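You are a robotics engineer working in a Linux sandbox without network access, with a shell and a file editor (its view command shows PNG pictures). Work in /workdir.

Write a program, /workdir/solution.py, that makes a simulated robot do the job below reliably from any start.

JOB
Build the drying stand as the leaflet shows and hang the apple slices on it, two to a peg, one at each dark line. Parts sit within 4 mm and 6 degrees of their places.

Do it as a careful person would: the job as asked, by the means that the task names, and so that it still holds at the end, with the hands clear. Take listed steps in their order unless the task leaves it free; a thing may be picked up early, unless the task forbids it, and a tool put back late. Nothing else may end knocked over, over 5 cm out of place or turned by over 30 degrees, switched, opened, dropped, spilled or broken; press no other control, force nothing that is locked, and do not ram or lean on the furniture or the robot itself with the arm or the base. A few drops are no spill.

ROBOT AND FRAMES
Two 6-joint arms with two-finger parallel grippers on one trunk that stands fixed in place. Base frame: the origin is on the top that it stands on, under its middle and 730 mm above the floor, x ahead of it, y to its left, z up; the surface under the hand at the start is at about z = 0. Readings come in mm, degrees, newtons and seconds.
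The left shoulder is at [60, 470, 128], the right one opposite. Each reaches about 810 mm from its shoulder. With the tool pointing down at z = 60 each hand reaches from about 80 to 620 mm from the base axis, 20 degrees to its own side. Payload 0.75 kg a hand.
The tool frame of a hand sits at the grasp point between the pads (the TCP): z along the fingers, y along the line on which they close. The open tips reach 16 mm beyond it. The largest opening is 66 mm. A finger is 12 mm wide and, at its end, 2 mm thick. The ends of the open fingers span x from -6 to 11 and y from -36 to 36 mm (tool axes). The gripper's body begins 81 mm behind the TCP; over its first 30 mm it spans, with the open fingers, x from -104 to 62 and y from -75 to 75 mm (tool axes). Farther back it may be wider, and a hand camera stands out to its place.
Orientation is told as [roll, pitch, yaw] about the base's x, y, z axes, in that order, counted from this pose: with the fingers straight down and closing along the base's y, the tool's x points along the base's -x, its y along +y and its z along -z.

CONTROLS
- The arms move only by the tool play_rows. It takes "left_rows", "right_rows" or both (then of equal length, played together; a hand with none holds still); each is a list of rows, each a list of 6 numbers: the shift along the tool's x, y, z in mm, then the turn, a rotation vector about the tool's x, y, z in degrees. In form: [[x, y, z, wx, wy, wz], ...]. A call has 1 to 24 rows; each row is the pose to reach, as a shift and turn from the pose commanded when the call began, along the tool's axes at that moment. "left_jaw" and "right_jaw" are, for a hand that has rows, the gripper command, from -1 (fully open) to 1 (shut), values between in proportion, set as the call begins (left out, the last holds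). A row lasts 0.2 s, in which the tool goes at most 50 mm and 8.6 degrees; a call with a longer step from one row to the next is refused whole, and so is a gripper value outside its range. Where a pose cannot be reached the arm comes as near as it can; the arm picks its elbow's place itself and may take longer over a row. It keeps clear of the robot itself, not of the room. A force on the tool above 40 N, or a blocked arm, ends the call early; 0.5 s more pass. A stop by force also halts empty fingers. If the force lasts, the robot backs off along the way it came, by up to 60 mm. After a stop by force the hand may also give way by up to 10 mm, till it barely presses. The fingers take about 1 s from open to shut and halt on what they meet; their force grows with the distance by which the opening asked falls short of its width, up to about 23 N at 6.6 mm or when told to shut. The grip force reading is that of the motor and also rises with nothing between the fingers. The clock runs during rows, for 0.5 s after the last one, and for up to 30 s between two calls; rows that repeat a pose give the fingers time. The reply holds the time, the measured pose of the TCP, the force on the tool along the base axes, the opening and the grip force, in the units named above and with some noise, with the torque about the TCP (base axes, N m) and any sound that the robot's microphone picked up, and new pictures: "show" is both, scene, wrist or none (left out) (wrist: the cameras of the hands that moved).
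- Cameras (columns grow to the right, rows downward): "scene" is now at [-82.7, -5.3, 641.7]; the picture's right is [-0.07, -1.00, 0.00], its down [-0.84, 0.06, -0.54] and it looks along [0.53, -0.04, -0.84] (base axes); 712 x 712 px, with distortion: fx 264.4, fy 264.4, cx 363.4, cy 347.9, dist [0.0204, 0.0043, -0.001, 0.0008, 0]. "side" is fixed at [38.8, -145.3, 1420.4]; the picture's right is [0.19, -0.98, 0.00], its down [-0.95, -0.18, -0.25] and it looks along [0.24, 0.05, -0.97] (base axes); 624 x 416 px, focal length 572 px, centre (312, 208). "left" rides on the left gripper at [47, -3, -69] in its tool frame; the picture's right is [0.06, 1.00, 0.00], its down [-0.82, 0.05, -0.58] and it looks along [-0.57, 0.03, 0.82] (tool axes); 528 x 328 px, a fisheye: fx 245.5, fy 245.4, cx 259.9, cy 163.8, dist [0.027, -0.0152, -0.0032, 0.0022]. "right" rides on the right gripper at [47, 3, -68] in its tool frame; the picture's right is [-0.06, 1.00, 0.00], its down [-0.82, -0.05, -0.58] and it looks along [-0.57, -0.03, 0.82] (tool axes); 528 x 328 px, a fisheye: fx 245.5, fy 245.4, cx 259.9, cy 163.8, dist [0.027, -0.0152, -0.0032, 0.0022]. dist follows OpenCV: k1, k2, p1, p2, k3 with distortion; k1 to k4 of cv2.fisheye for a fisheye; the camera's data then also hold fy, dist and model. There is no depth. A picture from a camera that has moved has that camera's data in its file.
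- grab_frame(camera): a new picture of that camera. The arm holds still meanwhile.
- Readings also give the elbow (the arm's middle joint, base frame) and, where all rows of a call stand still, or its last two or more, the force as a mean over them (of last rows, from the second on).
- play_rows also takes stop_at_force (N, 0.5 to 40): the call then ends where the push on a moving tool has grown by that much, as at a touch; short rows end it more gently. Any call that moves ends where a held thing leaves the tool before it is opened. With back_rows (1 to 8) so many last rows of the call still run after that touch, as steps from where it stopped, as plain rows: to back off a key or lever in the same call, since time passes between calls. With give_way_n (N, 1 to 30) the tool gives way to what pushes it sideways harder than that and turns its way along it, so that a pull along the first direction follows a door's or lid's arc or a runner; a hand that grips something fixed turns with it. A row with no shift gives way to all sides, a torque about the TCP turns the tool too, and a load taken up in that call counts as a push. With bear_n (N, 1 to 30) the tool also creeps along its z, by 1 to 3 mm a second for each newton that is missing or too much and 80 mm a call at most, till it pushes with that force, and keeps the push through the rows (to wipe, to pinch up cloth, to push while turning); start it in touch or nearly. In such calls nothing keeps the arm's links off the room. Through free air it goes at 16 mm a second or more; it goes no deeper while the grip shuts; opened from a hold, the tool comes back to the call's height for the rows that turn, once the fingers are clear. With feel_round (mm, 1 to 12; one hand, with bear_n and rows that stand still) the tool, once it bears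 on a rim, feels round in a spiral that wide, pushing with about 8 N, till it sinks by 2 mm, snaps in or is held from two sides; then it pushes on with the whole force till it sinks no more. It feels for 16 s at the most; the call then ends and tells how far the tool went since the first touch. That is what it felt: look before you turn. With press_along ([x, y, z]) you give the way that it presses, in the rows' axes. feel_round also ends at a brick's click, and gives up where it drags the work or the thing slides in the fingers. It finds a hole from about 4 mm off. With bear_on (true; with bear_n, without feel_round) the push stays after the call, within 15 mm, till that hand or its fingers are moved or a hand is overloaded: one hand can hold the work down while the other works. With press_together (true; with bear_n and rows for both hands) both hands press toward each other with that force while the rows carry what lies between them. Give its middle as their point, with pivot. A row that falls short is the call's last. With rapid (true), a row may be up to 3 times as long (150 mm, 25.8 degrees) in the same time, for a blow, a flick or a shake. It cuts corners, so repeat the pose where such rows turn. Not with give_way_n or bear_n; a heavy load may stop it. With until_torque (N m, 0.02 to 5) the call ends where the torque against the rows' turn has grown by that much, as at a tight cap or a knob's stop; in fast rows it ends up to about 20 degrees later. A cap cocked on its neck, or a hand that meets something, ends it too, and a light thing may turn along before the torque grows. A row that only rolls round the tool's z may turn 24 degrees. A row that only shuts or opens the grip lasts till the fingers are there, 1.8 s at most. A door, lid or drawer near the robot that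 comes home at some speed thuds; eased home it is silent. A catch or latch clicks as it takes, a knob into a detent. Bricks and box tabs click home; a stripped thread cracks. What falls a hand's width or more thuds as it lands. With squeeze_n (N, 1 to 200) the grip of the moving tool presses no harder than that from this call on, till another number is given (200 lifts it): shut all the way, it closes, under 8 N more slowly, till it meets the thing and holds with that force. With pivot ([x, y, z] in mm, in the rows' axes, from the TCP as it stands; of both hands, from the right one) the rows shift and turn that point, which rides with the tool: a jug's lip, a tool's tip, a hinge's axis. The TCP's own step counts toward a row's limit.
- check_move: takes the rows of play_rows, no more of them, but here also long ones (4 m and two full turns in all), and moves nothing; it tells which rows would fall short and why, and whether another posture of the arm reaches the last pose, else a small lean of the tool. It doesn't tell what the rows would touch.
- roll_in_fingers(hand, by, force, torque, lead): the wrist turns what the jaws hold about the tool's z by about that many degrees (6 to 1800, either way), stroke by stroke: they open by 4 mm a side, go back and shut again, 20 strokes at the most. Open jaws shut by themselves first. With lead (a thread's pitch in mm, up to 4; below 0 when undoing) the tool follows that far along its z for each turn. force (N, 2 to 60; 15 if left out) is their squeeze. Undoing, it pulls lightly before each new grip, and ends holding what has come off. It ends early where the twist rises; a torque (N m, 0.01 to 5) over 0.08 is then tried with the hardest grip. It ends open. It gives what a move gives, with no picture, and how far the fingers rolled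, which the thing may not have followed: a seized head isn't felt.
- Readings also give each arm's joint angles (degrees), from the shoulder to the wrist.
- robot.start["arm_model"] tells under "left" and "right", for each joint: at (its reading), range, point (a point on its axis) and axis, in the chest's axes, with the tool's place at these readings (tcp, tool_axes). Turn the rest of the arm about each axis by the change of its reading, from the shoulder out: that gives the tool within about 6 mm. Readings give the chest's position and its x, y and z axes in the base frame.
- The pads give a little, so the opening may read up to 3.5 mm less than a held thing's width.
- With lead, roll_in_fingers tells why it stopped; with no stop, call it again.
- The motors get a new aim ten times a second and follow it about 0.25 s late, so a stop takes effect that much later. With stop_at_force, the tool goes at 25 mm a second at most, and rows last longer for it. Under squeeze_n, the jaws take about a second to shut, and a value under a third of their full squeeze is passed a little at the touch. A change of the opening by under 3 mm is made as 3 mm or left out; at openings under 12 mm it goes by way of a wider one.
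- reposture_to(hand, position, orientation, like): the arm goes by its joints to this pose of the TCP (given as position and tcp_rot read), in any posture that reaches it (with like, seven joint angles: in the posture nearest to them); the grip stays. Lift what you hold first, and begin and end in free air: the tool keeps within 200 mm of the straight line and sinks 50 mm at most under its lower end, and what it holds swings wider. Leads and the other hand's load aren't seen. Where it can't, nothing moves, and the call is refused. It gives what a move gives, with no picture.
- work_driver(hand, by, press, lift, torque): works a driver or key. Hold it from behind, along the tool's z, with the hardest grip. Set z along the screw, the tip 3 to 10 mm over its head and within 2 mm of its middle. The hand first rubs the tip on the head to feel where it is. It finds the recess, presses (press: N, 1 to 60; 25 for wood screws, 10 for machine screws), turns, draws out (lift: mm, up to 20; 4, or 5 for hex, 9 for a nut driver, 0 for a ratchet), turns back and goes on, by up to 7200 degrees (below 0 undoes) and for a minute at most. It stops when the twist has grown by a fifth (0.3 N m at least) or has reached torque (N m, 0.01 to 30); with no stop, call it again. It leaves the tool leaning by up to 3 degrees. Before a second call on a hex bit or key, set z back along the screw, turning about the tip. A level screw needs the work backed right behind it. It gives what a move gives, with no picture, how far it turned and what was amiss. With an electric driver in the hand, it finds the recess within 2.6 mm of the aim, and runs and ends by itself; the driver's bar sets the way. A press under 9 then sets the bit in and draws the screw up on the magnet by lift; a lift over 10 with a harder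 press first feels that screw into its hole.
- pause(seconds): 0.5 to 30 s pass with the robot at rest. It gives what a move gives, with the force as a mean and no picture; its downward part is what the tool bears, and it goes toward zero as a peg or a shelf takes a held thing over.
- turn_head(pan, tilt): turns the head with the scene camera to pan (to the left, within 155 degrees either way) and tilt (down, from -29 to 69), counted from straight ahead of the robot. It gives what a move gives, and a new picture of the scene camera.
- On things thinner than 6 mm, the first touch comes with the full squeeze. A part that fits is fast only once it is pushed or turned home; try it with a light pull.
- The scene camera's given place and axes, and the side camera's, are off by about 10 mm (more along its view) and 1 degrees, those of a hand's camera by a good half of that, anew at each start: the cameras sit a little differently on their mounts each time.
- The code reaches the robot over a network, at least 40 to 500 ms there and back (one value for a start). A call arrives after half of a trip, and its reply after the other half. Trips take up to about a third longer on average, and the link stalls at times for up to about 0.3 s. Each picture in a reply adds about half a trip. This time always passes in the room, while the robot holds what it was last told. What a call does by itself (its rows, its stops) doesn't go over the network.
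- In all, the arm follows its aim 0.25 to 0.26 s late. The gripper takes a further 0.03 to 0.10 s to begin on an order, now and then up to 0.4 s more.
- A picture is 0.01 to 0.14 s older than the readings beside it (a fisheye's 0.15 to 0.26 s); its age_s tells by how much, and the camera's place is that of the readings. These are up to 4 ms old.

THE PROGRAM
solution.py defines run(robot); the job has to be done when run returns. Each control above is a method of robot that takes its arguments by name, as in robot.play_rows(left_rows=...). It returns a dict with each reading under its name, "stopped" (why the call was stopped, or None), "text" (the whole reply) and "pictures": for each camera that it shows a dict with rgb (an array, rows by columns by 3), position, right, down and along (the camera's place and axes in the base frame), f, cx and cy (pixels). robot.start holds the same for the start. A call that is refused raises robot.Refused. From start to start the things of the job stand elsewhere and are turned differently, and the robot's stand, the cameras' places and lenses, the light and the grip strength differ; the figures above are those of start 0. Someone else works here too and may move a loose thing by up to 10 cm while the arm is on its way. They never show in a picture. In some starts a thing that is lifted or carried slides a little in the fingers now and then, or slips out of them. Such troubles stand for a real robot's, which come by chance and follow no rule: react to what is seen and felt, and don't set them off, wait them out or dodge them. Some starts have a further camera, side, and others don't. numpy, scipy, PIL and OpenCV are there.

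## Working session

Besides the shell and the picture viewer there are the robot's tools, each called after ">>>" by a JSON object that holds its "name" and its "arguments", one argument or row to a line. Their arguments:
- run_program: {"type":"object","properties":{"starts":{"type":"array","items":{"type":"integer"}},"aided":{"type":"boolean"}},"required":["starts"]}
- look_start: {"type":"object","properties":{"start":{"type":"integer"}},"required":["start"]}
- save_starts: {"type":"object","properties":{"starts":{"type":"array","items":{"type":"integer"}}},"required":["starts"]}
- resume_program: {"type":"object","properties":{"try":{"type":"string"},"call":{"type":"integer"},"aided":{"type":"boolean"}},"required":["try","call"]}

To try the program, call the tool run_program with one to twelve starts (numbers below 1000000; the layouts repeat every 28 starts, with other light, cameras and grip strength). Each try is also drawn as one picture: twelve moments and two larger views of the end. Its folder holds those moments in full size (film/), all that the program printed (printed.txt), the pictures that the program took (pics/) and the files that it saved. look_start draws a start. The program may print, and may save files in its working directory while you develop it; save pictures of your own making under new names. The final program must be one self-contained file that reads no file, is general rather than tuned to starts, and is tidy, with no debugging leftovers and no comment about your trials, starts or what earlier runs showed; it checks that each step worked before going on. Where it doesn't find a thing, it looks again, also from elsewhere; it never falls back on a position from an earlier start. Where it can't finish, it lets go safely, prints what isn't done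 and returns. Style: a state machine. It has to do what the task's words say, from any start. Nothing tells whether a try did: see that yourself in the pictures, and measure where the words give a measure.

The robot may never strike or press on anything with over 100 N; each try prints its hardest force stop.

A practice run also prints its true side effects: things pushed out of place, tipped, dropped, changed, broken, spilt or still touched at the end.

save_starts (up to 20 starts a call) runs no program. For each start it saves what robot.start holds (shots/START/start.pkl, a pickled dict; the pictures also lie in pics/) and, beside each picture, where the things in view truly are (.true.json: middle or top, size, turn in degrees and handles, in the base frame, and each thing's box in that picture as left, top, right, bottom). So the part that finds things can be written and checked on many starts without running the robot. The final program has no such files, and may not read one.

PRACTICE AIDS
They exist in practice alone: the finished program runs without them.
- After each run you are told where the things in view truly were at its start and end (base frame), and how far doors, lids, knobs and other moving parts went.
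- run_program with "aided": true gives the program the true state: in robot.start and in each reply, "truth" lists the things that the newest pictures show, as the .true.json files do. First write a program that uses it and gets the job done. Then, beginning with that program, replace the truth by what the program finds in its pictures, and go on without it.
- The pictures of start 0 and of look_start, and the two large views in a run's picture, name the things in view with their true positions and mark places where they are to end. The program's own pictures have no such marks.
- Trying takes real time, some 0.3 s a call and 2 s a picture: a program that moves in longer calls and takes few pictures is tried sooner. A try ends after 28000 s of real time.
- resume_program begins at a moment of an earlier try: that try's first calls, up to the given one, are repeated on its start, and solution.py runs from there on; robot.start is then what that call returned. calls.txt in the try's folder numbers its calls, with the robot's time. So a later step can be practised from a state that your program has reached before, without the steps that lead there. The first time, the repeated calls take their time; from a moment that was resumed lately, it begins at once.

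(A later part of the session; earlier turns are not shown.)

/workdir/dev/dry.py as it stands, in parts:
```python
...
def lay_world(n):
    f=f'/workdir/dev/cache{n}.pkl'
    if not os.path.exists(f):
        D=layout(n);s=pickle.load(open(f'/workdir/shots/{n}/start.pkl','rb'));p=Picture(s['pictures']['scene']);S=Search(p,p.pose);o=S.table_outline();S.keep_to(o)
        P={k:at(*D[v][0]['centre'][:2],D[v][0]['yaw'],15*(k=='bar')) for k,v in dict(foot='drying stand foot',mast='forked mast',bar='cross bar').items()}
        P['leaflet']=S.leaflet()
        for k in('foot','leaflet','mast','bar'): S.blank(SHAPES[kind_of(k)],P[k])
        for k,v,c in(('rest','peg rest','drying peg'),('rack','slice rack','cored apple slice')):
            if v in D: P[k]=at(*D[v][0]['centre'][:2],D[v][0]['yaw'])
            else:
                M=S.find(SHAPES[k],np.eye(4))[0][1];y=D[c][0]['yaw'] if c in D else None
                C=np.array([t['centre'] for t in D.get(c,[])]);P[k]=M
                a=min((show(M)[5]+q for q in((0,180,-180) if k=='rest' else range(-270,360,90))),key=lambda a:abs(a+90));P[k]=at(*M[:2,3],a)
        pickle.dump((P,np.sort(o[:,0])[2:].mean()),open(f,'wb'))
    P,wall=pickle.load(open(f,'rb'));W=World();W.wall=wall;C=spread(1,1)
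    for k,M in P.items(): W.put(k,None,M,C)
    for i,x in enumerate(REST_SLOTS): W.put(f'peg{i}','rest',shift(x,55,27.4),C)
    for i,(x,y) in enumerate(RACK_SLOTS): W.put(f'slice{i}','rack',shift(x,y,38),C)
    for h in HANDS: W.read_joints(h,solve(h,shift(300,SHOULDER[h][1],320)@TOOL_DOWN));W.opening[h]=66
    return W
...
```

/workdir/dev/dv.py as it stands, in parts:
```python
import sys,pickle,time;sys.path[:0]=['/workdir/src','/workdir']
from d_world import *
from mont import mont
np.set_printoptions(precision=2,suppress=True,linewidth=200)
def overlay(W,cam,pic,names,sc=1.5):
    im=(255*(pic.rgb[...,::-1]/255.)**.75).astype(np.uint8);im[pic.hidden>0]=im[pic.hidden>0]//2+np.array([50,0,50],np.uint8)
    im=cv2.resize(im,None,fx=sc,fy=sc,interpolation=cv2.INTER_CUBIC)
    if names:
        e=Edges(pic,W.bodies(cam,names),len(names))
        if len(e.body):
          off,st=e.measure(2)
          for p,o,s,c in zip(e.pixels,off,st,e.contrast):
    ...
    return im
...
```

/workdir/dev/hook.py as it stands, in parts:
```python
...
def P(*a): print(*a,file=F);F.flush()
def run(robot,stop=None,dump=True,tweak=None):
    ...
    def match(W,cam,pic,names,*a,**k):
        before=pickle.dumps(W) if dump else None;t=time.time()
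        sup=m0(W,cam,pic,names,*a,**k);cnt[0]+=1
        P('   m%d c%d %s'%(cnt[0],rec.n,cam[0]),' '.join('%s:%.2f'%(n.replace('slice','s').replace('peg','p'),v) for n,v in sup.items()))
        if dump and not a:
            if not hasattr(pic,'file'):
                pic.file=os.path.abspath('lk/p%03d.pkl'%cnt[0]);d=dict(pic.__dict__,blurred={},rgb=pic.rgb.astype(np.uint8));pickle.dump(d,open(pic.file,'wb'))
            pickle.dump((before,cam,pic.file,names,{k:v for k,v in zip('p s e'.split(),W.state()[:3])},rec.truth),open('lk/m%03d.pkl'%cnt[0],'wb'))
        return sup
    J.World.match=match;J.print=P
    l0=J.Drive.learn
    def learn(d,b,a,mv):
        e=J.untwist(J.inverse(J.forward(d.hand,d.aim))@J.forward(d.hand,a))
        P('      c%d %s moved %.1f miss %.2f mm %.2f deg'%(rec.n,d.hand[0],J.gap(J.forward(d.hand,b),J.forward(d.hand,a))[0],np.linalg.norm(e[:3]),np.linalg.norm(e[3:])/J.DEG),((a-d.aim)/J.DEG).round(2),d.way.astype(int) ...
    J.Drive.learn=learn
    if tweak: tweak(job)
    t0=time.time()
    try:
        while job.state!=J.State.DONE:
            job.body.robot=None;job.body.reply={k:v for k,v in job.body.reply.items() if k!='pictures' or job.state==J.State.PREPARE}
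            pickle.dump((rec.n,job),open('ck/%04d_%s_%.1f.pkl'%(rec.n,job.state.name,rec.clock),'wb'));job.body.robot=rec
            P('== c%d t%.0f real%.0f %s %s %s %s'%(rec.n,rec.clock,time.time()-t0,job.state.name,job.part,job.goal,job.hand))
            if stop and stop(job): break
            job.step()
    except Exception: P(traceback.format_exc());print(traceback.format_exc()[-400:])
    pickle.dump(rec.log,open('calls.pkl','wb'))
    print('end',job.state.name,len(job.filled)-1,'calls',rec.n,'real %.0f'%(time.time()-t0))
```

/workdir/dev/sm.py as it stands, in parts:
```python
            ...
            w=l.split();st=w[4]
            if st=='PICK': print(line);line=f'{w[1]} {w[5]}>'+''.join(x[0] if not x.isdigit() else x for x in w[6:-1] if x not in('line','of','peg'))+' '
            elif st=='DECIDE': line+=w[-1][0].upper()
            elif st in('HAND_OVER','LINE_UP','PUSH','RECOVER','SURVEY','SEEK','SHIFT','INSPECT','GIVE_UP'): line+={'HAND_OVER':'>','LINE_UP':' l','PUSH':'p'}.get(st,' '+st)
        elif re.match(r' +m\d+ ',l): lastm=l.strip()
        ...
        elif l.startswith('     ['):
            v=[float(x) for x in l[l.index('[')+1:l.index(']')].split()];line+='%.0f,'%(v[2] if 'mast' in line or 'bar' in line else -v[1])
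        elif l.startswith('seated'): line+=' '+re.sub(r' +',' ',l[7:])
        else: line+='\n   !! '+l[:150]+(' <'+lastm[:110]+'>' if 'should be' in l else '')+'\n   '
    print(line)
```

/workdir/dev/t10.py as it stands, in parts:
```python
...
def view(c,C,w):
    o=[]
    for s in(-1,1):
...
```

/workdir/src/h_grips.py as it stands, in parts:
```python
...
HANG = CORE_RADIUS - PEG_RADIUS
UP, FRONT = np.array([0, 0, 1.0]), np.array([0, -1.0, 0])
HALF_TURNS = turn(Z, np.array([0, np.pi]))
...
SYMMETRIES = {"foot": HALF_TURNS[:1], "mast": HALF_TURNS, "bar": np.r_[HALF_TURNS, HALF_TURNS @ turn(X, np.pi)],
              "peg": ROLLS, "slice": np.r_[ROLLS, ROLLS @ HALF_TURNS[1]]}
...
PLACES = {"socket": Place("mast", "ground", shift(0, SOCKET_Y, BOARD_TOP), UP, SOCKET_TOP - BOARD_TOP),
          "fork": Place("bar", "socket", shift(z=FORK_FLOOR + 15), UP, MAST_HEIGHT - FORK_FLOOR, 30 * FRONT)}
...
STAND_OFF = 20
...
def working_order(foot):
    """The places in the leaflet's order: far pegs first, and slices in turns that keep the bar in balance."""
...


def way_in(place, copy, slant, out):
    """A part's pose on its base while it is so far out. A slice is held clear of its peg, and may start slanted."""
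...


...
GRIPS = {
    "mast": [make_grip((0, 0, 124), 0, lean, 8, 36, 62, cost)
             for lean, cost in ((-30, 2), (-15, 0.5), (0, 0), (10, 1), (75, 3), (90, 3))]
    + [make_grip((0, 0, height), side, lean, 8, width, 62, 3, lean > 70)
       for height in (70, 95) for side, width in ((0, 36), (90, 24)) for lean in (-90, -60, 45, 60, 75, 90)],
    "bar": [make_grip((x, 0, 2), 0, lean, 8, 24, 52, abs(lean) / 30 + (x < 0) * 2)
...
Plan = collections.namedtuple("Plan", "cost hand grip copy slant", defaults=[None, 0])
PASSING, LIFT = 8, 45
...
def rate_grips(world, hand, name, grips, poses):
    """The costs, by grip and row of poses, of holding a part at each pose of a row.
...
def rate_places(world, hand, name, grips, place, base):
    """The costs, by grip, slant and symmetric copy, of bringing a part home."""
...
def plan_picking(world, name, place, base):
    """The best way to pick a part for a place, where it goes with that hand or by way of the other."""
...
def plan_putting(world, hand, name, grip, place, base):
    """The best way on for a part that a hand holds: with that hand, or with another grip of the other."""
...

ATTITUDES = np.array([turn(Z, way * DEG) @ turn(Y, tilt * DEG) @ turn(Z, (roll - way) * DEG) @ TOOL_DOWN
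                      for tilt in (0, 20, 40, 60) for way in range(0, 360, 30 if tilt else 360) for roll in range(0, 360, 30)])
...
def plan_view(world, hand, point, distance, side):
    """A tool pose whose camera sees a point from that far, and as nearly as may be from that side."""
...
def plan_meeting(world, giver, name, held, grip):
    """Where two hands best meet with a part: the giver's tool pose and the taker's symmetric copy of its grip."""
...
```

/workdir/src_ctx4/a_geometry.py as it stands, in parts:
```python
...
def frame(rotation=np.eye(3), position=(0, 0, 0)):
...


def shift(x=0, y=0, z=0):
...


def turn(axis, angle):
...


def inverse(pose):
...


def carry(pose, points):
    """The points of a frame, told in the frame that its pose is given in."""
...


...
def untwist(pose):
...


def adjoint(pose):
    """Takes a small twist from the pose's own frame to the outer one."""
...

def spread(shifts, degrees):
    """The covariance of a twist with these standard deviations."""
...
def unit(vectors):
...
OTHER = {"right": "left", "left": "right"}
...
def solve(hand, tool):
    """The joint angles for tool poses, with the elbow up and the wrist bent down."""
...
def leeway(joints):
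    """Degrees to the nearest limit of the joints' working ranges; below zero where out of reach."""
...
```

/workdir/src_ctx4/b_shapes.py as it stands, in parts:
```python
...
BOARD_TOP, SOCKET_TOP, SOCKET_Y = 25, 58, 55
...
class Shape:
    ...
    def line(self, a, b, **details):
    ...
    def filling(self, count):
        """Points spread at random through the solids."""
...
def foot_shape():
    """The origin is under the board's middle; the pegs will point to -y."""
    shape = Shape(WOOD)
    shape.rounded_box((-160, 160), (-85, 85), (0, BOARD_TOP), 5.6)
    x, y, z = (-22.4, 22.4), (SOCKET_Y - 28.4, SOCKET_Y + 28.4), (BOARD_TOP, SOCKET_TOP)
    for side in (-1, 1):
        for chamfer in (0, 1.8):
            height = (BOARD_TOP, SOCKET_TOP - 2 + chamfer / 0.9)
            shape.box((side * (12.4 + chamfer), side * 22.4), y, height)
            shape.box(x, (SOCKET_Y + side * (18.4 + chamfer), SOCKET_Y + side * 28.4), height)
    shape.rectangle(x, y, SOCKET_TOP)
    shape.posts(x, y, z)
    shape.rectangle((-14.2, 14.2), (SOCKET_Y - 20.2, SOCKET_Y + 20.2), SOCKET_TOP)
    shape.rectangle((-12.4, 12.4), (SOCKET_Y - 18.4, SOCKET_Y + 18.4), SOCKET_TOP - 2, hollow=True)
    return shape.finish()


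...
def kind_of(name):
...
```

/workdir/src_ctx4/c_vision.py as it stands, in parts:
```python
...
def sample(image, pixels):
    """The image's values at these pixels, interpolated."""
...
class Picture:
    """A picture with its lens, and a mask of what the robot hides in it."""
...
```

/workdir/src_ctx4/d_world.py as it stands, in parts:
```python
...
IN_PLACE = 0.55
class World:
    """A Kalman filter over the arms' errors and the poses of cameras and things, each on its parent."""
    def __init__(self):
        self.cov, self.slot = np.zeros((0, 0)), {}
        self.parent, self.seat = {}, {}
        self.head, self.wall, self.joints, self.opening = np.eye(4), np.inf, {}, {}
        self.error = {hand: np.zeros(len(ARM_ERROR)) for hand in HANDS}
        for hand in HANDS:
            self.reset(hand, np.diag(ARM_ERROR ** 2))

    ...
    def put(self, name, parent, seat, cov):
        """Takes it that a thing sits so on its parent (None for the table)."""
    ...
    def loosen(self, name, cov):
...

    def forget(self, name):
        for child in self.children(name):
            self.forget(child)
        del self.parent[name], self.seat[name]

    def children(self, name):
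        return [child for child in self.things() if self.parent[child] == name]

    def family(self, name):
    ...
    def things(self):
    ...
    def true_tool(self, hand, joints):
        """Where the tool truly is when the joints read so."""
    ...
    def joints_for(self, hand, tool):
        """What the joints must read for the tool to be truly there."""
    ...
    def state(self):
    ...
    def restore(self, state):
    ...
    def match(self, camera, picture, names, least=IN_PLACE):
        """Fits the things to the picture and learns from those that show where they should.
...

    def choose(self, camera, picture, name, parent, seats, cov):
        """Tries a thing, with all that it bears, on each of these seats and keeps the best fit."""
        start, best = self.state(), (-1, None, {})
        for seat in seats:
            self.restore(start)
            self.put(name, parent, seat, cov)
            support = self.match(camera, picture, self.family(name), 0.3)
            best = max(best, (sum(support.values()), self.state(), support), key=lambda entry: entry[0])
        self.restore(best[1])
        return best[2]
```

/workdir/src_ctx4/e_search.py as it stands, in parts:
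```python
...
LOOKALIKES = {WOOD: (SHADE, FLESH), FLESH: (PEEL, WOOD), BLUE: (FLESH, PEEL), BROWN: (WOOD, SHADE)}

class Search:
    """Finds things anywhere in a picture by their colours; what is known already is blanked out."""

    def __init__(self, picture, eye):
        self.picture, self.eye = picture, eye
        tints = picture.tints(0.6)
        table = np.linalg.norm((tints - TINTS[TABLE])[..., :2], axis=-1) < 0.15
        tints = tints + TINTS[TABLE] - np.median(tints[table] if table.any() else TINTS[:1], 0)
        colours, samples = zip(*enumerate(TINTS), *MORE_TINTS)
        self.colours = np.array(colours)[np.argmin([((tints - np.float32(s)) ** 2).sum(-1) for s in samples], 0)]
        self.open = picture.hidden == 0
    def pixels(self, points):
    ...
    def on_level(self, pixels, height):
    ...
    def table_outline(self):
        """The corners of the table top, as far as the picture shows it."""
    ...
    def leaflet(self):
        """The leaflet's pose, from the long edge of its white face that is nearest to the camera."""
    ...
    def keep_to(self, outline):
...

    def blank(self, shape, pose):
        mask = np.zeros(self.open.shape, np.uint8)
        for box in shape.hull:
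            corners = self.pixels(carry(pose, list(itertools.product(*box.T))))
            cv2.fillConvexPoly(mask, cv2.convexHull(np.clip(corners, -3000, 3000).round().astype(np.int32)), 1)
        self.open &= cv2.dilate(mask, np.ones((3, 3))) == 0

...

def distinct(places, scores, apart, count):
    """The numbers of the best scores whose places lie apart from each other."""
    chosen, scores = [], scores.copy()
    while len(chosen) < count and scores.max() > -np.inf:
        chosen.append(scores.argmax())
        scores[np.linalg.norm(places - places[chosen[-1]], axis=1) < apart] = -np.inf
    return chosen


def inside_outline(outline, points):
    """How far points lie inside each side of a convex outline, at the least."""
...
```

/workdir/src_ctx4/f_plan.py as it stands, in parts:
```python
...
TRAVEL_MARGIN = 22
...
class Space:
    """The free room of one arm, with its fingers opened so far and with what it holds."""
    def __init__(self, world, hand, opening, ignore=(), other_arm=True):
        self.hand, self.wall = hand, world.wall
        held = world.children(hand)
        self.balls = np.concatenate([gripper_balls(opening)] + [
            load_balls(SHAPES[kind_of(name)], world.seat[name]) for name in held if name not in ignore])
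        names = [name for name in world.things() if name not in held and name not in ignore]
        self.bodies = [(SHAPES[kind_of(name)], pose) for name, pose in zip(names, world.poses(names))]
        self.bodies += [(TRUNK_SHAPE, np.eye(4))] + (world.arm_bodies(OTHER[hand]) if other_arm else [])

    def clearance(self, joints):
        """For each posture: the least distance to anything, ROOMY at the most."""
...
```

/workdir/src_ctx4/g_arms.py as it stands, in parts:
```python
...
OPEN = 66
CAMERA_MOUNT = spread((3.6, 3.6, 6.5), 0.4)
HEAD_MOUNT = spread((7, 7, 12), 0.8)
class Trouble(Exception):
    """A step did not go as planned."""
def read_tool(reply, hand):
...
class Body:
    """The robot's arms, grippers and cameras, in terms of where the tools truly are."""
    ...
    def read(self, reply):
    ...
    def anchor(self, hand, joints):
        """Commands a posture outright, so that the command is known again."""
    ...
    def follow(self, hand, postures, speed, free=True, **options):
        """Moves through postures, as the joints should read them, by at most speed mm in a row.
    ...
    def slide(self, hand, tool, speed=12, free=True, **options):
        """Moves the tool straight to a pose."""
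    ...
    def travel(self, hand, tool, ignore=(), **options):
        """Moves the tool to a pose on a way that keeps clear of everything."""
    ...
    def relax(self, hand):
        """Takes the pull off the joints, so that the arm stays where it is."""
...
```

```bash
cd /workdir; cat > src/i_job.py <<'E'
from h_grips import *

# ---------------------------------------------------------------- the job

PARKED = {hand: shift(290, SHOULDER[hand][Y], 320) @ TOOL_DOWN for hand in HANDS}
SQUEEZE = {"mast": 200, "bar": 200, "peg": 200, "slice": 5}
FOUND_YAWS = {"foot": (0, 180), "rack": (0, 90), "rest": (0, 180), "bar": (0,), "mast": range(0, 180, 30)}
STORED = {"rest": {f"peg{i}": shift(x, 55.4, 27.4) for i, x in enumerate(REST_SLOTS)},
          "rack": {f"slice{i}": shift(x, y, 37.9) for i, (x, y) in enumerate(RACK_SLOTS)}}
STORED_PLAY = {"rest": spread((1.5, 3, 0.3), (0.2, 0.01, 1.2)), "rack": spread((1, 1, 0.3), (2, 0.01, 1))}
SEATED_PLAY = {"mast": spread((0.3, 0.3, 1), (0.7, 0.7, 0.8)), "bar": spread((0.4, 0.3, 0.5), (0.8, 1, 1)),
               "peg": spread((0.2, 1, 0.2), (1.3, 0.01, 1.3)), "slice": spread((0.7, 2, 0.4), (2, 0.01, 2))}
TIPS = {"mast": (0, 0, 0), "bar": (0, 0, -15), "peg": (0, TENON, 0), "slice": (0, 0, 0)}
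GRIP_PLAY = spread((1.5, 0.4, 1.5), (1.5, 3, 1.5))
SURE = 0.75
HOME = 1.2
WELL_PLACED, PLACED = (2.5, 4.5), (4, 6)

State = enum.Enum("State", "PREPARE SURVEY TOUR CHOOSE PICK DECIDE HAND_OVER BRING LINE_UP PUSH WITHDRAW RELEASE "
                           "CHECK ADJUST SEEK PUT_DOWN INSPECT RECOVER GIVE_UP FINISH DONE")
MOST_VISITS = collections.defaultdict(lambda: 40, {State.RECOVER: 8, State.WITHDRAW: 10, State.HAND_OVER: 5})
MOST_ADJUSTMENTS = 3


def lying_doubt(seat, shifts, degrees):
    """The covariance, in its own frame, of a thing that lies flat and may be shifted and turned so much."""
    into = adjoint(frame(seat[:3, :3].T))
    return into @ spread((shifts, shifts, 0.1), (0.05, 0.05, degrees)) @ into.T


def remoteness(pose):
    return np.linalg.norm(pose[:3, 3] - SHOULDER["right"])


class Job:
    """The state machine; each state is the method of its name and returns the next state."""

    def __init__(self, robot):
        self.world = World()
        self.body = Body(robot, self.world)
        self.state, self.failed, self.visits = State.PREPARE, None, collections.Counter()
        self.order, self.filled = list(PLACES), {"ground": "foot"}
        self.unchecked, self.lost, self.inspected = [], [], False
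        self.goal = self.part = self.origin = self.plan = self.picture = None
        self.hand, self.grip, self.engaged = None, None, False

    def step(self):
        """Runs the current state. Trouble leads to recovery, and too many tries at one place to giving up."""
        self.visits[self.goal, self.state] += 1
        if self.visits[self.goal, self.state] > MOST_VISITS[self.state]:
            self.state = State.GIVE_UP
        try:
            self.state = getattr(self, self.state.name.lower())()
        except (Trouble, self.body.robot.Refused, np.linalg.LinAlgError) as trouble:
            print(f"Trouble in {self.state.name}: {trouble}")
            self.failed = self.state
            self.state = {State.GIVE_UP: State.FINISH, State.FINISH: State.DONE}.get(self.state, State.RECOVER)

    # ------------------------------------------------------------ seeing

    @property
    def place(self):
        return PLACES[self.goal]

    @property
    def base(self):
        return self.filled[self.place.on]

    def root(self, name):
        return name if self.world.parent[name] in (None, *HANDS) else self.root(self.world.parent[name])

    def unsettle(self, name, share=1):
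        """Allows for a thing's having moved: within its play, or a little in the fingers or on the table."""
        world = self.world
        if world.parent[name] in HANDS:
            into = adjoint(inverse(world.seat[name]))
            doubt = into @ GRIP_PLAY @ into.T
        elif world.parent[name] is None:
            doubt = lying_doubt(world.seat[name], 2, 0.7 + 100 / SHAPES[kind_of(name)].size)
        else:
            doubt = SEATED_PLAY[kind_of(name)]
        world.loosen(name, doubt * share ** 2)

    def shake(self, name, share=1):
        for member in self.world.family(self.root(name)):
            self.unsettle(member, share)

    def look(self, hand, *names):
        """Matches these things, each with all that is joined to it, in a new picture of the hand's camera."""
        world, camera = self.world, hand + " camera"
        self.picture, support = self.body.picture(camera), {}
        for name in names:
            start, best = world.state(), (-1, None, {})
            for share in (0, 1, 3):
                world.restore(start)
                self.shake(name, share)
                found = world.match(camera, self.picture, world.family(self.root(name)))
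                best = max(best, (found.get(name, 0) - 0.05 * share, world.state(), found), key=lambda entry: entry[0])
                if best[0] > SURE:
                    break
            world.restore(best[1])
            support.update(best[2])
        return support

    def expect(self, hand, *names, hidden_will_do=False):
        support = self.look(hand, *names)
        for name in names:
            if support.get(name, hidden_will_do) < IN_PLACE:
                raise Trouble(f"the {name} is not where it should be")

    def views(self, point, distance, sides):
        """Brings a free hand's camera to look at a point from each side in turn, and yields that hand."""
        for side in sides:
            for hand in sorted(HANDS, key=lambda hand: np.linalg.norm(point - SHOULDER[hand])):
                tool = None if hand == self.hand else plan_view(self.world, hand, point, distance, side)
                if tool is not None:
                    self.park(OTHER[hand])
                    self.body.travel(hand, tool)
                    yield hand
                    break

    def misplaced(self, goal, limits):
        distance, angle = gap(PLACES[goal].seat, self.world.seat[self.filled[goal]])
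        return distance > limits[0] or angle > limits[1]

    def locate(self, hand):
        """Whether the part shows on its base: at its seat, or somewhere along the way in."""
        support, place = self.look(hand, self.part), self.place
        if support.get(self.part, 0) < SURE:
            seats = [shift(*place.out * out) @ place.seat for out in (0, 4, -4, 8, -8, 12, 17)
                     if out >= 0 or place.kind == "slice"]
            support = self.world.choose(hand + " camera", self.picture, self.part, self.base, seats,
                                        SEATED_PLAY[place.kind], 0.03)
        return support.get(self.part, 0) >= IN_PLACE

    def lose(self, name):
        """Notes that a part, and all that it bore, has to be sought."""
        world = self.world
        for member in world.family(name):
            if world.parent[member] not in STORED:
                world.put(member, None, world.pose(member), spread(1, 1))
            self.filled = {goal: part for goal, part in self.filled.items() if part != member}
            self.lost += [member] * (member not in self.lost)
        self.unchecked = [goal for goal in self.unchecked if goal in self.filled]

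    # ------------------------------------------------------------ moving

    def park(self, hand):
        if gap(self.world.pose(hand), PARKED[hand])[0] > 40:
            self.body.travel(hand, PARKED[hand])

    def take(self):
        """Comes up to the part as planned, looking on the way, and shuts the fingers on it."""
        world, body, name, hand, grip = self.world, self.body, self.part, self.plan.hand, self.plan.grip
        hold = self.plan.copy @ grip.pose
        body.grip(hand, grip.opening)
        body.travel(hand, world.pose(name) @ hold @ shift(z=-60))
        self.expect(hand, name)
        body.slide(hand, world.pose(name) @ hold @ shift(z=-25))
        self.expect(hand, name)
        body.slide(hand, world.pose(name) @ hold @ shift(z=-8))
        body.settle(hand, world.pose(name) @ hold, within=(1.5, 1, 1.5))
        body.relax(hand)
        if not self.holds(hand, grip):
            raise Trouble(f"the fingers missed the {name}")
        self.shake(name, 0.5)
        world.put(name, hand, inverse(grip.pose), np.zeros((6, 6)))
        self.unsettle(name)
        self.hand, self.grip, self.inspected = hand, grip, False

    def holds(self, hand, grip):
        """Shuts the fingers and tells whether they stop at the part's width."""
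        for _ in range(2):
            self.body.grip(hand, 0, SQUEEZE[kind_of(self.part)])
        return -4 < self.world.opening[hand] - grip.width < 3

    def let_go(self, parent, seat, doubt):
        """Opens the fingers, takes it that the part now sits so, and backs off."""
        hand = self.hand
        self.body.relax(hand)
        self.body.grip(hand, self.grip.opening)
        self.world.put(self.part, parent, seat, doubt)
        self.hand, self.engaged = None, False
        self.body.slide(hand, self.world.pose(hand) @ shift(z=-60))

    def aim(self, out):
        """The tool pose that holds the part so far out from its seat."""
        return (self.world.pose(self.base) @ way_in(self.place, self.plan.copy, self.plan.slant, out)
                @ inverse(self.world.seat[self.part]))

    def remaining(self):
        """How far the part still is from its seat, along the way in."""
        return (inverse(self.world.pose(self.base)) @ self.world.pose(self.part) - self.place.seat)[:3, 3] @ self.place.out

    def settle(self, out):
        tip = self.world.seat[self.part] @ inverse(self.plan.copy) @ shift(*TIPS[self.place.kind])
        self.body.settle(self.hand, self.aim(out), tip, (1.3 if self.place.kind == "slice" else 0.6) + abs(self.place.out))

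    def gauge(self):
        """Looks how far out the part still is after it has touched its place."""
        self.shake(self.base)
        self.unsettle(self.part, 0.3)
        self.expect(self.hand, self.base, self.part, hidden_will_do=True)
        return self.remaining()

    def wiggle(self, tool):
        """Circles the pushed part about the way in, and twists a peg as far as the arm may, to free it from the rim."""
        world, seat = self.world, self.world.seat[self.part] @ inverse(self.plan.copy)
        across, postures = np.cross(self.place.out, (1, 0, 0)), []
        for phase in np.linspace(0, 4 * np.pi, 25):
            size = min(phase, 4 * np.pi - phase, 2) / 2
            sway = shift(*1.5 * size * (np.cos(phase) * across + (np.sin(phase), 0, 0)))
            for degrees in (10, 6, 3, 0) if self.place.kind == "peg" else (0,):
                joints = world.joints_for(self.hand, tool @ seat @ sway @ turn(Y, degrees * DEG * np.sin(phase / 2))
                                          @ inverse(seat))
                if leeway(joints) > 3:
                    break
            postures.append(joints)
        self.body.follow(self.hand, postures, 12 if self.place.kind == "peg" else 2, False)

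    # ------------------------------------------------------------ states: getting to know the table

    def prepare(self):
        """Learns where each hand's camera sits from the fingers in its picture, and clears the head's view."""
        world, body, start = self.world, self.body, self.body.robot.start
        world.put("scene", "head", np.eye(4), HEAD_MOUNT)
        for hand in HANDS:
            picture = Picture(start["pictures"][hand])
            world.put(hand + " camera", hand, inverse(read_tool(start, hand)) @ picture.pose, CAMERA_MOUNT)
            world.match(hand + " camera", picture, [hand])
        for hand in HANDS:
            body.anchor(hand, solve(hand, shift(*world.pose(hand)[:2, 3], PARKED[hand][Z, 3]) @ TOOL_DOWN))
            body.slide(hand, PARKED[hand], 40)
        body.robot.turn_head(pan=0, tilt=63)
        return State.SURVEY

    def survey(self):
        """Finds, from the head, all that is not known yet or has been moved."""
        world, picture = self.world, self.body.picture("scene")
        astray = [name for name in FOUND_YAWS if name not in world.seat or world.parent[name] is None
                  and world.match("scene", picture, world.family(name)).get(name, 1) < IN_PLACE]
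        for name in {"mast", "bar"} & {*astray} & {*world.seat}:
            astray.remove(name)
            self.lose(name)
        search = Search(picture, world.pose("scene"))
        outline = search.table_outline()
        search.keep_to(outline)
        if "leaflet" not in world.seat:
            world.table = outline
            world.put("leaflet", None, search.leaflet(), spread(1, 1))
        search.blank(world, [name for name in world.things() if self.root(name) not in astray + self.lost])
        for name in astray:
            old = world.seat.get(name)
            found = find([search], name, LYING[name][:1])
            if not found:
                raise Trouble(f"the {name} is nowhere to be seen")
            seats = [found[0] @ turn(Z, yaw * DEG) for yaw in FOUND_YAWS[name]]
            if old is not None:
                seats = [min(seats + [seat @ HALF_TURNS[1] for seat in seats], key=lambda seat: gap(old, seat)[1])]
            for child, seat in STORED.get(name, {}).items() if old is None else ():
                world.put(child, name, seat, STORED_PLAY[name])
            world.choose("scene", picture, name, None, seats, lying_doubt(found[0], 20, 12 if name == "mast" else 3))
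            search.eye = world.pose("scene")
            search.blank(world, world.family(name))
        return State.CHOOSE if self.goal else State.TOUR

    def tour(self):
        """Looks at the things from close by, which also teaches the arms' errors."""
        world, body = self.world, self.body
        for hand, sights in (("left", ("rest", "foot", "rest")), ("right", ("rack", "foot", "bar", "foot"))):
            for number, name in enumerate(sights):
                point = world.pose(name)[:3, 3] + 20 * UP
                side = unit(SHOULDER[hand] - point) * (0.6, 0.6, 0) + UP + turn(Z, 2.0 * number)[:3, 0] * 0.5
                tool = plan_view(world, hand, point, 230 if number else 320, side)
                if tool is not None:
                    body.travel(hand, tool)
                    picture = body.picture(hand + " camera")
                    if not number:
                        seat = world.seat[name]
                        world.choose(hand + " camera", picture, name, None,
                                     [seat @ turn(Z, yaw * DEG) for yaw in FOUND_YAWS[name]], lying_doubt(seat, 8, 2))
                    for other in dict.fromkeys((name, *FOUND_YAWS)):
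                        if number or other != name:
                            world.match(hand + " camera", picture, world.family(other))
                    picture.hidden[:] = 0
                    world.match(hand + " camera", picture, [hand])
            self.park(hand)
        self.order = working_order(world.pose("foot"))
        return State.CHOOSE

    # ------------------------------------------------------------ states: one part after the other

    def choose(self):
        world = self.world
        if self.hand:
            return State.DECIDE
        if self.unchecked or self.lost:
            return State.CHECK if self.unchecked else State.SEEK
        for self.goal in self.order:
            if self.goal not in self.filled:
                return State.PICK
            if (self.misplaced(self.goal, WELL_PLACED) and not world.children(self.filled[self.goal])
                    and self.visits[self.goal, State.ADJUST] < MOST_ADJUSTMENTS):
                return State.ADJUST
        return State.FINISH if self.inspected else State.INSPECT

    def pick(self):
        """Lifts the nearest spare part that can be brought to the place; strays go first."""
        world = self.world
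        spare = [name for name in world.things() if kind_of(name) == self.place.kind and name not in self.filled.values()]
        for name in sorted(spare, key=lambda name: (world.parent[name] in STORED, remoteness(world.pose(name)))):
            self.part, self.plan = name, plan_picking(world, name, self.place, world.pose(self.base))
            if np.isfinite(self.plan.cost):
                break
        else:
            raise Trouble(f"no hand can bring a {self.place.kind} to the {self.goal}")
        self.park(OTHER[self.plan.hand])
        self.take()
        self.origin = world.pose(self.part)
        self.body.slide(self.hand, shift(z=LIFT) @ world.pose(self.hand))
        self.expect(self.hand, self.part)
        return State.DECIDE

    def decide(self):
        world = self.world
        self.grip = self.grip._replace(pose=inverse(world.seat[self.part]))
        self.plan = plan_putting(world, self.hand, self.part, self.grip, self.place, world.pose(self.base))
        if np.isinf(self.plan.cost):
            return State.PUT_DOWN
        return State.BRING if self.plan.hand == self.hand else State.HAND_OVER

    def hand_over(self):
        world, body, giver, held = self.world, self.body, self.hand, self.grip
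        meeting = plan_meeting(world, giver, self.part, held, self.plan.grip)
        if meeting is None:
            return State.PUT_DOWN
        body.travel(giver, meeting[0])
        body.relax(giver)
        self.unsettle(self.part, 0.5)
        self.expect(giver, self.part)
        self.plan = self.plan._replace(copy=meeting[1])
        self.take()
        body.grip(giver, held.opening)
        body.slide(giver, world.pose(giver) @ shift(z=-60))
        self.park(giver)
        self.expect(self.hand, self.part)
        return State.DECIDE

    def bring(self):
        self.body.travel(self.hand, self.aim(self.place.depth + STAND_OFF))
        self.unsettle(self.part, 0.5 if self.place.kind == "slice" else 1)
        self.expect(self.hand, self.base, self.part)
        return State.LINE_UP

    def line_up(self):
        self.body.slide(self.hand, self.aim(self.place.depth + 7))
        for out in (4, 3):
            self.unsettle(self.part, 0.2)
            self.expect(self.hand, self.base, self.part, hidden_will_do=True)
            self.settle(self.place.depth + out)
        self.engaged = True
        return State.PUSH

    def push(self):
        """Threads a slice on to its line. Any other part goes in by one stroke, and the camera tells how far it got."""
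        body, hand, place = self.body, self.hand, self.place
        if place.kind == "slice":
            body.slide(hand, self.aim(6), 8)
            self.gauge()
            self.settle(0)
            return State.RELEASE
        before = self.remaining()
        target = max(before - (19 if place.kind == "peg" else 13), -3)
        tool = self.aim(target)
        body.slide(hand, tool, 4, False)
        after = self.gauge()
        if after > max(target + 4, HOME):
            self.wiggle(tool)
            after = self.gauge()
        if HOME < after < min(before - 1, place.depth - 5):
            return State.PUSH
        return State.RELEASE if after < 8 else State.WITHDRAW

    def withdraw(self):
        """Draws the part back for a new try, but lets go of one that is stuck or will sink home by its weight."""
        place = self.place
        if self.failed is State.WITHDRAW or place.out[Z] and self.remaining() < place.depth - 15:
            self.failed = None
            return State.RELEASE
        self.body.slide(self.hand, self.aim(place.depth + 14), 8, False)
        self.engaged = False
        self.shake(self.base)
        return State.BRING

    def release(self):
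        hand, place, out = self.hand, self.place, self.remaining()
        if place.kind == "slice" and self.failed is not State.RELEASE:
            self.body.slide(hand, shift(z=-HANG) @ self.world.true_tool(hand, self.body.drives[hand].aim), 4)
        self.filled[self.goal], self.failed = self.part, None
        self.unchecked.append(self.goal)
        self.shake(self.base)
        self.let_go(self.base, shift(*place.out * out * (place.out[Z] == 0)) @ place.seat,
                    SEATED_PLAY[place.kind] + spread(out * place.out[Z] * UP, 0))
        if self.locate(hand):
            self.unchecked.pop()
        return State.CHOOSE

    def check(self):
        """Looks from other sides for a part that did not show at its place."""
        self.goal = self.unchecked[0]
        self.part, pose = self.filled[self.goal], self.world.pose(self.base) @ self.place.seat
        middle = carry(pose, [SHAPES[self.place.kind].middle])[0]
        sides = [pose[:3, :3] @ side for side in ((0.5, -0.7, 1), (-0.5, -0.7, 1), (0, -0.2, 1))]
        if any(self.locate(hand) for hand in self.views(middle, 190, sides)):
            self.unchecked.pop(0)
        else:
            self.lose(self.part)
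        return State.CHOOSE

    def adjust(self):
        """Takes a part again where it sits, to bring it right home."""
        self.part = self.filled[self.goal]
        self.plan = plan_retaking(self.world, self.part, self.place, self.world.pose(self.base))
        if np.isinf(self.plan.cost):
            return State.CHOOSE
        self.park(OTHER[self.plan.hand])
        self.take()
        del self.filled[self.goal]
        self.engaged = True
        self.gauge()
        return State.PUSH

    def inspect(self):
        """Looks the whole stand over; parts that don't show at their places get a closer check."""
        pose, seen = self.world.pose("bar"), set()
        for hand in self.views(carry(pose, [(0, -60, 0)])[0], 280, [pose[:3, :3] @ (x, -0.5, 1) for x in (-0.5, 0.5)]):
            self.shake("bar", 0.5)
            seen |= {name for name, share in self.look(hand, "bar").items() if share >= IN_PLACE}
        self.unchecked, self.inspected = [goal for goal in self.order if self.filled[goal] not in seen], True
        return State.CHOOSE

    # ------------------------------------------------------------ states: when something has gone wrong

    def recover(self):
        """Finds out what the fingers still hold, and gets both hands clear."""
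        world, body = self.world, self.body
        for hand in HANDS:
            body.relax(hand)
        if self.hand and not self.holds(self.hand, self.grip):
            pose = world.pose(self.part)
            world.put(self.part, None, shift(z=self.origin[Z, 3] - pose[Z, 3]) @ pose, spread(1, 1))
            self.hand, self.engaged = None, False
        if self.engaged:
            return State.RELEASE if self.failed is State.RELEASE else State.WITHDRAW
        if not self.hand and self.part and self.part not in self.filled.values():
            self.lose(self.part)
        for hand in sorted(HANDS, key=lambda hand: hand == self.hand):
            if hand != self.hand:
                body.grip(hand, min(max(world.opening[hand], 16) + 8, OPEN))
                if Space(world, hand, world.opening[hand]).clearance(solve(hand, world.pose(hand))) < TRAVEL_MARGIN:
                    body.slide(hand, world.pose(hand) @ shift(z=-50))
            self.park(hand)
        if self.hand:
            self.unsettle(self.part, 2)
            if self.look(self.hand, self.part).get(self.part, 0) < IN_PLACE:
                return State.PUT_DOWN
        return State.SURVEY

    def seek(self):
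        """Looks from three sides for a lost part: where it was last, then wherever the head sees its like."""
        world, name = self.world, self.lost[0]
        kind, known = kind_of(name), [other for other in world.things() if other not in self.lost]
        for hand in HANDS:
            self.park(hand)
        overview = Search(self.body.picture("scene"), world.pose("scene"))
        overview.keep_to(world.table)
        overview.blank(world, known, kind)
        for guess in [world.pose(name)] + find([overview], kind, LYING[kind], 3):
            spot, searches = carry(guess, [SHAPES[kind].middle])[0], []
            sides = (turn(Z, RANDOM.uniform(0, 2) + np.array([0, 2.1, 4.2])) @ (0.55, 0, 1, 0))[:, :3]
            for hand in self.views(spot, 200 + 1.3 * SHAPES[kind].size, sides):
                self.look(hand, *STORED, "foot")
                searches.append(Search(self.picture, world.pose(hand + " camera")))
                searches[-1].keep_to(world.table)
                searches[-1].blank(world, known, kind)
            if len(searches) > 1 and self.identify(hand, name, searches):
                self.lost.remove(name)
                return State.CHOOSE
        raise Trouble(f"the {name} is nowhere to be seen")

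    def identify(self, hand, name, searches):
        return False

    def put_down(self):
        """Sets the held part down, where it came from or on a free spot, to be taken anew."""
        world, body, hand = self.world, self.body, self.hand
        pose = plan_laying(world, hand, self.part, self.grip, self.origin)
        if pose is None:
            raise Trouble(f"there is no place to put the {self.part} down")
        tool = pose @ inverse(world.seat[self.part])
        body.travel(hand, shift(z=LIFT) @ tool)
        body.settle(hand, shift(z=15) @ tool)
        body.slide(hand, tool, 4)
        self.let_go(None, pose, spread(1, 1))
        self.lose(self.part)
        return State.CHOOSE

    def give_up(self):
        if self.hand:
            self.release() if self.engaged else self.put_down()
        return State.FINISH

    def finish(self):
        undone = [goal for goal in self.order
                  if goal not in self.filled or goal in self.unchecked or self.misplaced(goal, PLACED)]
        print("Not done: " + ", ".join(undone) if undone else "The stand is built and all slices hang at their lines.")
        for hand in HANDS:
            self.park(hand)
        return State.DONE


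def run(robot):
    job = Job(robot)
    while job.state is not State.DONE:
        job.step()
E
python - <<'E'
p='/workdir/src/e_search.py';s=open(p).read()
old=s[s.index('    def blank(self'):s.index('def distinct')]
new='''    def blank(self, world, names, kind=None):
        """Blanks out known things; with a kind, only those whose colour could be taken for its own."""
        mask, alike = np.zeros(self.open.shape, np.uint8), LOOKALIKES[SHAPES[kind].colour] if kind else ()
        for name, pose in zip(names, world.poses(names)):
            shape = SHAPES[kind_of(name)]
            if not kind or shape.colour in (SHAPES[kind].colour, *alike):
                for box in shape.hull:
                    corners = self.pixels(carry(pose, list(itertools.product(*box.T))))
                    cv2.fillConvexPoly(mask, cv2.convexHull(np.clip(corners, -3000, 3000).round().astype(np.int32)), 1)
        self.open &= cv2.dilate(mask, np.ones((3, 3))) == 0

    def odds(self, colour):
        """For each pixel, from -1 to 1: how much it speaks for a thing of this colour there."""
        odds = (((self.colours == colour) + np.float32(0.6) * np.isin(self.colours, LOOKALIKES[colour])) * self.open
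                - (self.colours == TABLE) * (self.picture.hidden == 0))
        return np.pad(odds[1:-1, 1:-1], 1)


def find(searches, kind, ways, count=1):
    """The best poses for a thing that lies on the table in one of these ways, shifted and turned on it."""
    shape, first, found = SHAPES[kind], searches[0], []
    rows, columns = np.nonzero((first.colours == shape.colour) & first.open)
    maps = [search.odds(shape.colour) for search in searches]
    for lying in ways if len(rows) > 10 else ():
        points = carry(lying, np.r_[shape.filling(80), RANDOM.choice(shape.points, 80)])
        yaws, shown = RANDOM.uniform(-np.pi, np.pi, 5000), RANDOM.choice(points, 5000)
        seeds = first.on_level(RANDOM.choice(np.c_[columns, rows], 5000), shown[:, Z])
        tries = np.c_[(seeds - carry(turn(Z, yaws), shown[:, None])[:, 0])[:, :2], yaws * shape.size]
        for scale in (25, 15, 10, 6, 3, 2, 1):
            poses = shift(tries[:, X], tries[:, Y]) @ turn(Z, tries[:, 2] / shape.size)
            score = sum(sample(cv2.GaussianBlur(odds, (0, 0), 0.6 + 0.1 * scale), search.pixels(carry(poses, points))).mean(1)
                        for search, odds in zip(searches, maps))
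            best = distinct(tries[:, :2], score, 1.5 * scale if scale > 1 else 25, 25)
            tries = np.r_[tries[best], np.repeat(tries[best], 30, 0) + RANDOM.normal(0, scale, (30 * len(best), 3))]
        found += [(score[i], poses[i] @ lying) for i in best[:count]]
    return [pose for _, pose in sorted(found, key=lambda entry: -entry[0])[:count]]


'''
s=s.replace(old,new)
s=s.replace('''

class Search:''','''

def lying(kind, *attitudes):
    """For each attitude, the pose in which a thing rests on the table, with its middle over the origin."""
    corners = [carry(attitude, SHAPES[kind].bounds) for attitude in attitudes]
    return [shift(*-np.r_[ends.mean(0)[:2], ends[:, Z].min()]) @ attitude for ends, attitude in zip(corners, attitudes)]


UPRIGHT, ON_SIDE, ON_END = np.eye(4), turn(X, np.pi / 2), turn(Y, np.pi / 2)
LYING = {"mast": lying("mast", UPRIGHT, ON_SIDE, ON_END), "bar": lying("bar", UPRIGHT, ON_SIDE),
         "slice": lying("slice", ON_SIDE), **{kind: lying(kind, UPRIGHT) for kind in ("peg", "foot", "rest", "rack")}}


class Search:''')
open(p,'w').write(s)

p='/workdir/src/d_world.py';s=open(p).read()
old=s[s.index('    def choose(self'):]
s=s.replace(old,'''    def choose(self, camera, picture, name, parent, seats, cov, handicap=0):
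        """Tries a thing, with all that it bears, on each of these seats and keeps the best fit.

        Each seat has to be better by the handicap than the one before it.
        """
        start, best = self.state(), (-np.inf, None, {})
        for rank, seat in enumerate(seats):
            self.restore(start)
            self.put(name, parent, seat, cov)
            support = self.match(camera, picture, self.family(name), 0.3)
            best = max(best, (sum(support.values()) - rank * handicap, self.state(), support), key=lambda entry: entry[0])
        self.restore(best[1])
        return best[2]
''')
old=s[s.index('    def forget(self'):s.index('    def children')]
s=s.replace(old,'')
s=s.replace("self.head, self.wall, self.joints, self.opening = np.eye(4), np.inf, {}, {}","self.head, self.table, self.joints, self.opening = np.eye(4), None, {}, {}")
open(p,'w').write(s)
p='/workdir/src/f_plan.py';s=open(p).read()
s=s.replace("self.hand, self.wall = hand, world.wall","self.hand, self.wall = hand, np.inf if world.table is None else np.sort(world.table[:, X])[2:].mean()")
open(p,'w').write(s)
p='/workdir/src/h_grips.py';s=open(p).read()
s=s.replace('''ATTITUDES = ''','''def plan_retaking(world, name, place, base):
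    """The best way to take hold of a part that sits near its seat."""
    grips, plans = GRIPS[place.kind], []
    for hand in HANDS:
        costs = rate_places(world, hand, name, grips, place, base)[:, 0] + [[grip.cost] for grip in grips]
        best, copy = np.unravel_index(costs.argmin(), costs.shape)
        plans.append(Plan(costs.min(), hand, grips[best], SYMMETRIES[place.kind][copy]))
    return min(plans, key=lambda plan: plan.cost)


def plan_laying(world, hand, name, grip, origin):
    """A pose to leave a held part at: where it came from, or else on a free spot of the table."""
    kind = kind_of(name)
    spots = np.array(list(itertools.product(range(180, 560, 60), range(-480, 500, 80), (10,))), float)
    room = np.min([inside_outline(world.table, spots)] + [SHAPES[kind_of(other)].distance(carry(inverse(world.pose(other)), spots))
                                                          for other in world.things() if other != name], 0)
    spots = spots[np.argsort(-room + np.linalg.norm(spots - world.pose(hand)[:3, 3], axis=1) / 10)[:4]]
    laid = [shift(*spot[:2]) @ turn(Z, yaw * DEG) @ way for spot in spots for yaw in range(0, 360, 45) for way in LYING[kind]]
    for choices in ([origin], laid):
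        poses = (np.array(choices)[:, None] @ SYMMETRIES[kind]).reshape(-1, 4, 4)
        costs = rate_grips(world, hand, name, [grip], shift(z=np.array([0, LIFT, -3])) @ poses[:, None])[0]
        if np.isfinite(costs.min()):
            return poses[costs.argmin()]
    return None


ATTITUDES = ''',1)
open(p,'w').write(s)

p='/workdir/dev/dry.py';s=open(p).read()
s=s.replace("W.wall=wall;","W.wall=wall;W.table=np.array([(-100,-700),(wall,-700),(wall,700),(-100,700.)]);")
open(p,'w').write(s)
p='/workdir/dev/hook.py';s=open(p).read()
s=s.replace("    if tweak: tweak(job)\n",'''    def offset(j): return J.untwist(J.inverse(j.world.pose(j.base)@j.place.seat)@j.world.pose(j.part)@J.inverse(j.plan.copy)@J.shift(*J.TIPS[j.place.kind]))/np.repeat([1,J.DEG],3)-np.r_[J.TIPS[j.place.kind],0,0,0]
    g0=J.Job.gauge
    def gauge(j):
        r=g0(j);P('    ',offset(j).round(1),j.body.reply[j.hand+'_wrist_force']);return r
    J.Job.gauge=gauge
    l1=J.Job.locate
    def locate(j,h):
        r=l1(j,h);P('seated' if r else 'unseen',(J.untwist(J.inverse(j.place.seat)@j.world.seat[j.part])/np.repeat([1,J.DEG],3)).round(1));return r
    J.Job.locate=locate
    if tweak: tweak(job)
''')
s=s.replace("job.body.robot=None;","job.body.robot=None;job.picture=None;")
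s=s.replace("            job.step()\n","            if job.state==J.State.PUSH: P('push',offset(job).round(1))\n            job.step()\n")
s=s.replace("        if dump and not a:","        if dump and (not a or dump>1):")
open(p,'w').write(s)
p='/workdir/dev/sm.py';s=open(p).read()
s=s.replace("""            if st=='PICK': print(line);line=f'{w[1]} {w[5]}>'+''.join(x[0] if not x.isdigit() else x for x in w[6:-1] if x not in('line','of','peg'))+' '
            elif st=='DECIDE': line+=w[-1][0].upper()
            elif st in('HAND_OVER','LINE_UP','PUSH','RECOVER','SURVEY','SEEK','SHIFT','INSPECT','GIVE_UP'):""","""            if st in('PICK','ADJUST'): print(line);line=f'{w[1]} '+'ADJUST '*(st=='ADJUST')+''.join(x[0] if not x.isdigit() else x for x in w[6:-1] if x not in('line','of','peg'))+' '
            elif st=='DECIDE': line+=w[-1][0].upper()
            elif st in('HAND_OVER','LINE_UP','PUSH','RECOVER','SEEK','CHECK','WITHDRAW','PUT_DOWN','INSPECT','GIVE_UP'):""")
s=s.replace("v[2] if 'mast' in line or 'bar' in line else -v[1]","v[2] if re.match(r'c\\d+ (ADJUST )?[sf] ',line) else -v[1]")
s=s.replace("        else: line+=","        elif l.startswith('unseen'): line+=' unseen<'+lastm[:60]+'>'\n        else: line+=")
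open(p,'w').write(s)
E
cd dev; python -c "
import sys;sys.path[:0]=['/workdir/src']
import i_job as J,numpy as np
np.set_printoptions(precision=1,suppress=True)
for k,v in J.LYING.items(): print(k,[m[:3,3] for m in v])
"
```

```text
mast [array([0., 0., 0.]), array([ 0. , 72.5, 18. ]), array([-72.5,   0. ,  12. ])]
bar [array([ 0.,  0., 15.]), array([ 0.,  0., 12.])]
slice [array([0., 0., 4.])]
peg [array([ 0. , 45. ,  5.5])]
foot [array([ 0. , -0. , -1.7])]
rest [array([0., 0., 0.])]
rack [array([0., 0., 0.])]
```

```bash
cd /workdir; python - <<'E'
p='src/b_shapes.py';s=open(p).read()
s=s.replace("""(0, BOARD_TOP), 5.6)
""","""(0, BOARD_TOP), 5.6)
    shape.box((-150, 150), (-75, 75), (0, BOARD_TOP))
""")
open(p,'w').write(s)
p='src/i_job.py';s=open(p).read()
s=s.replace("""        self.park(OTHER[self.plan.hand])
        self.take()
        del self.filled[self.goal]
""","""        self.unchecked.append(self.goal)
        self.park(OTHER[self.plan.hand])
        self.take()
        del self.filled[self.unchecked.pop()]
""")
open(p,'w').write(s)
E
python -m pyflakes src/i_job.py 2>/dev/null | grep -v "may be undefined" | head
```

```text
(no output)
```

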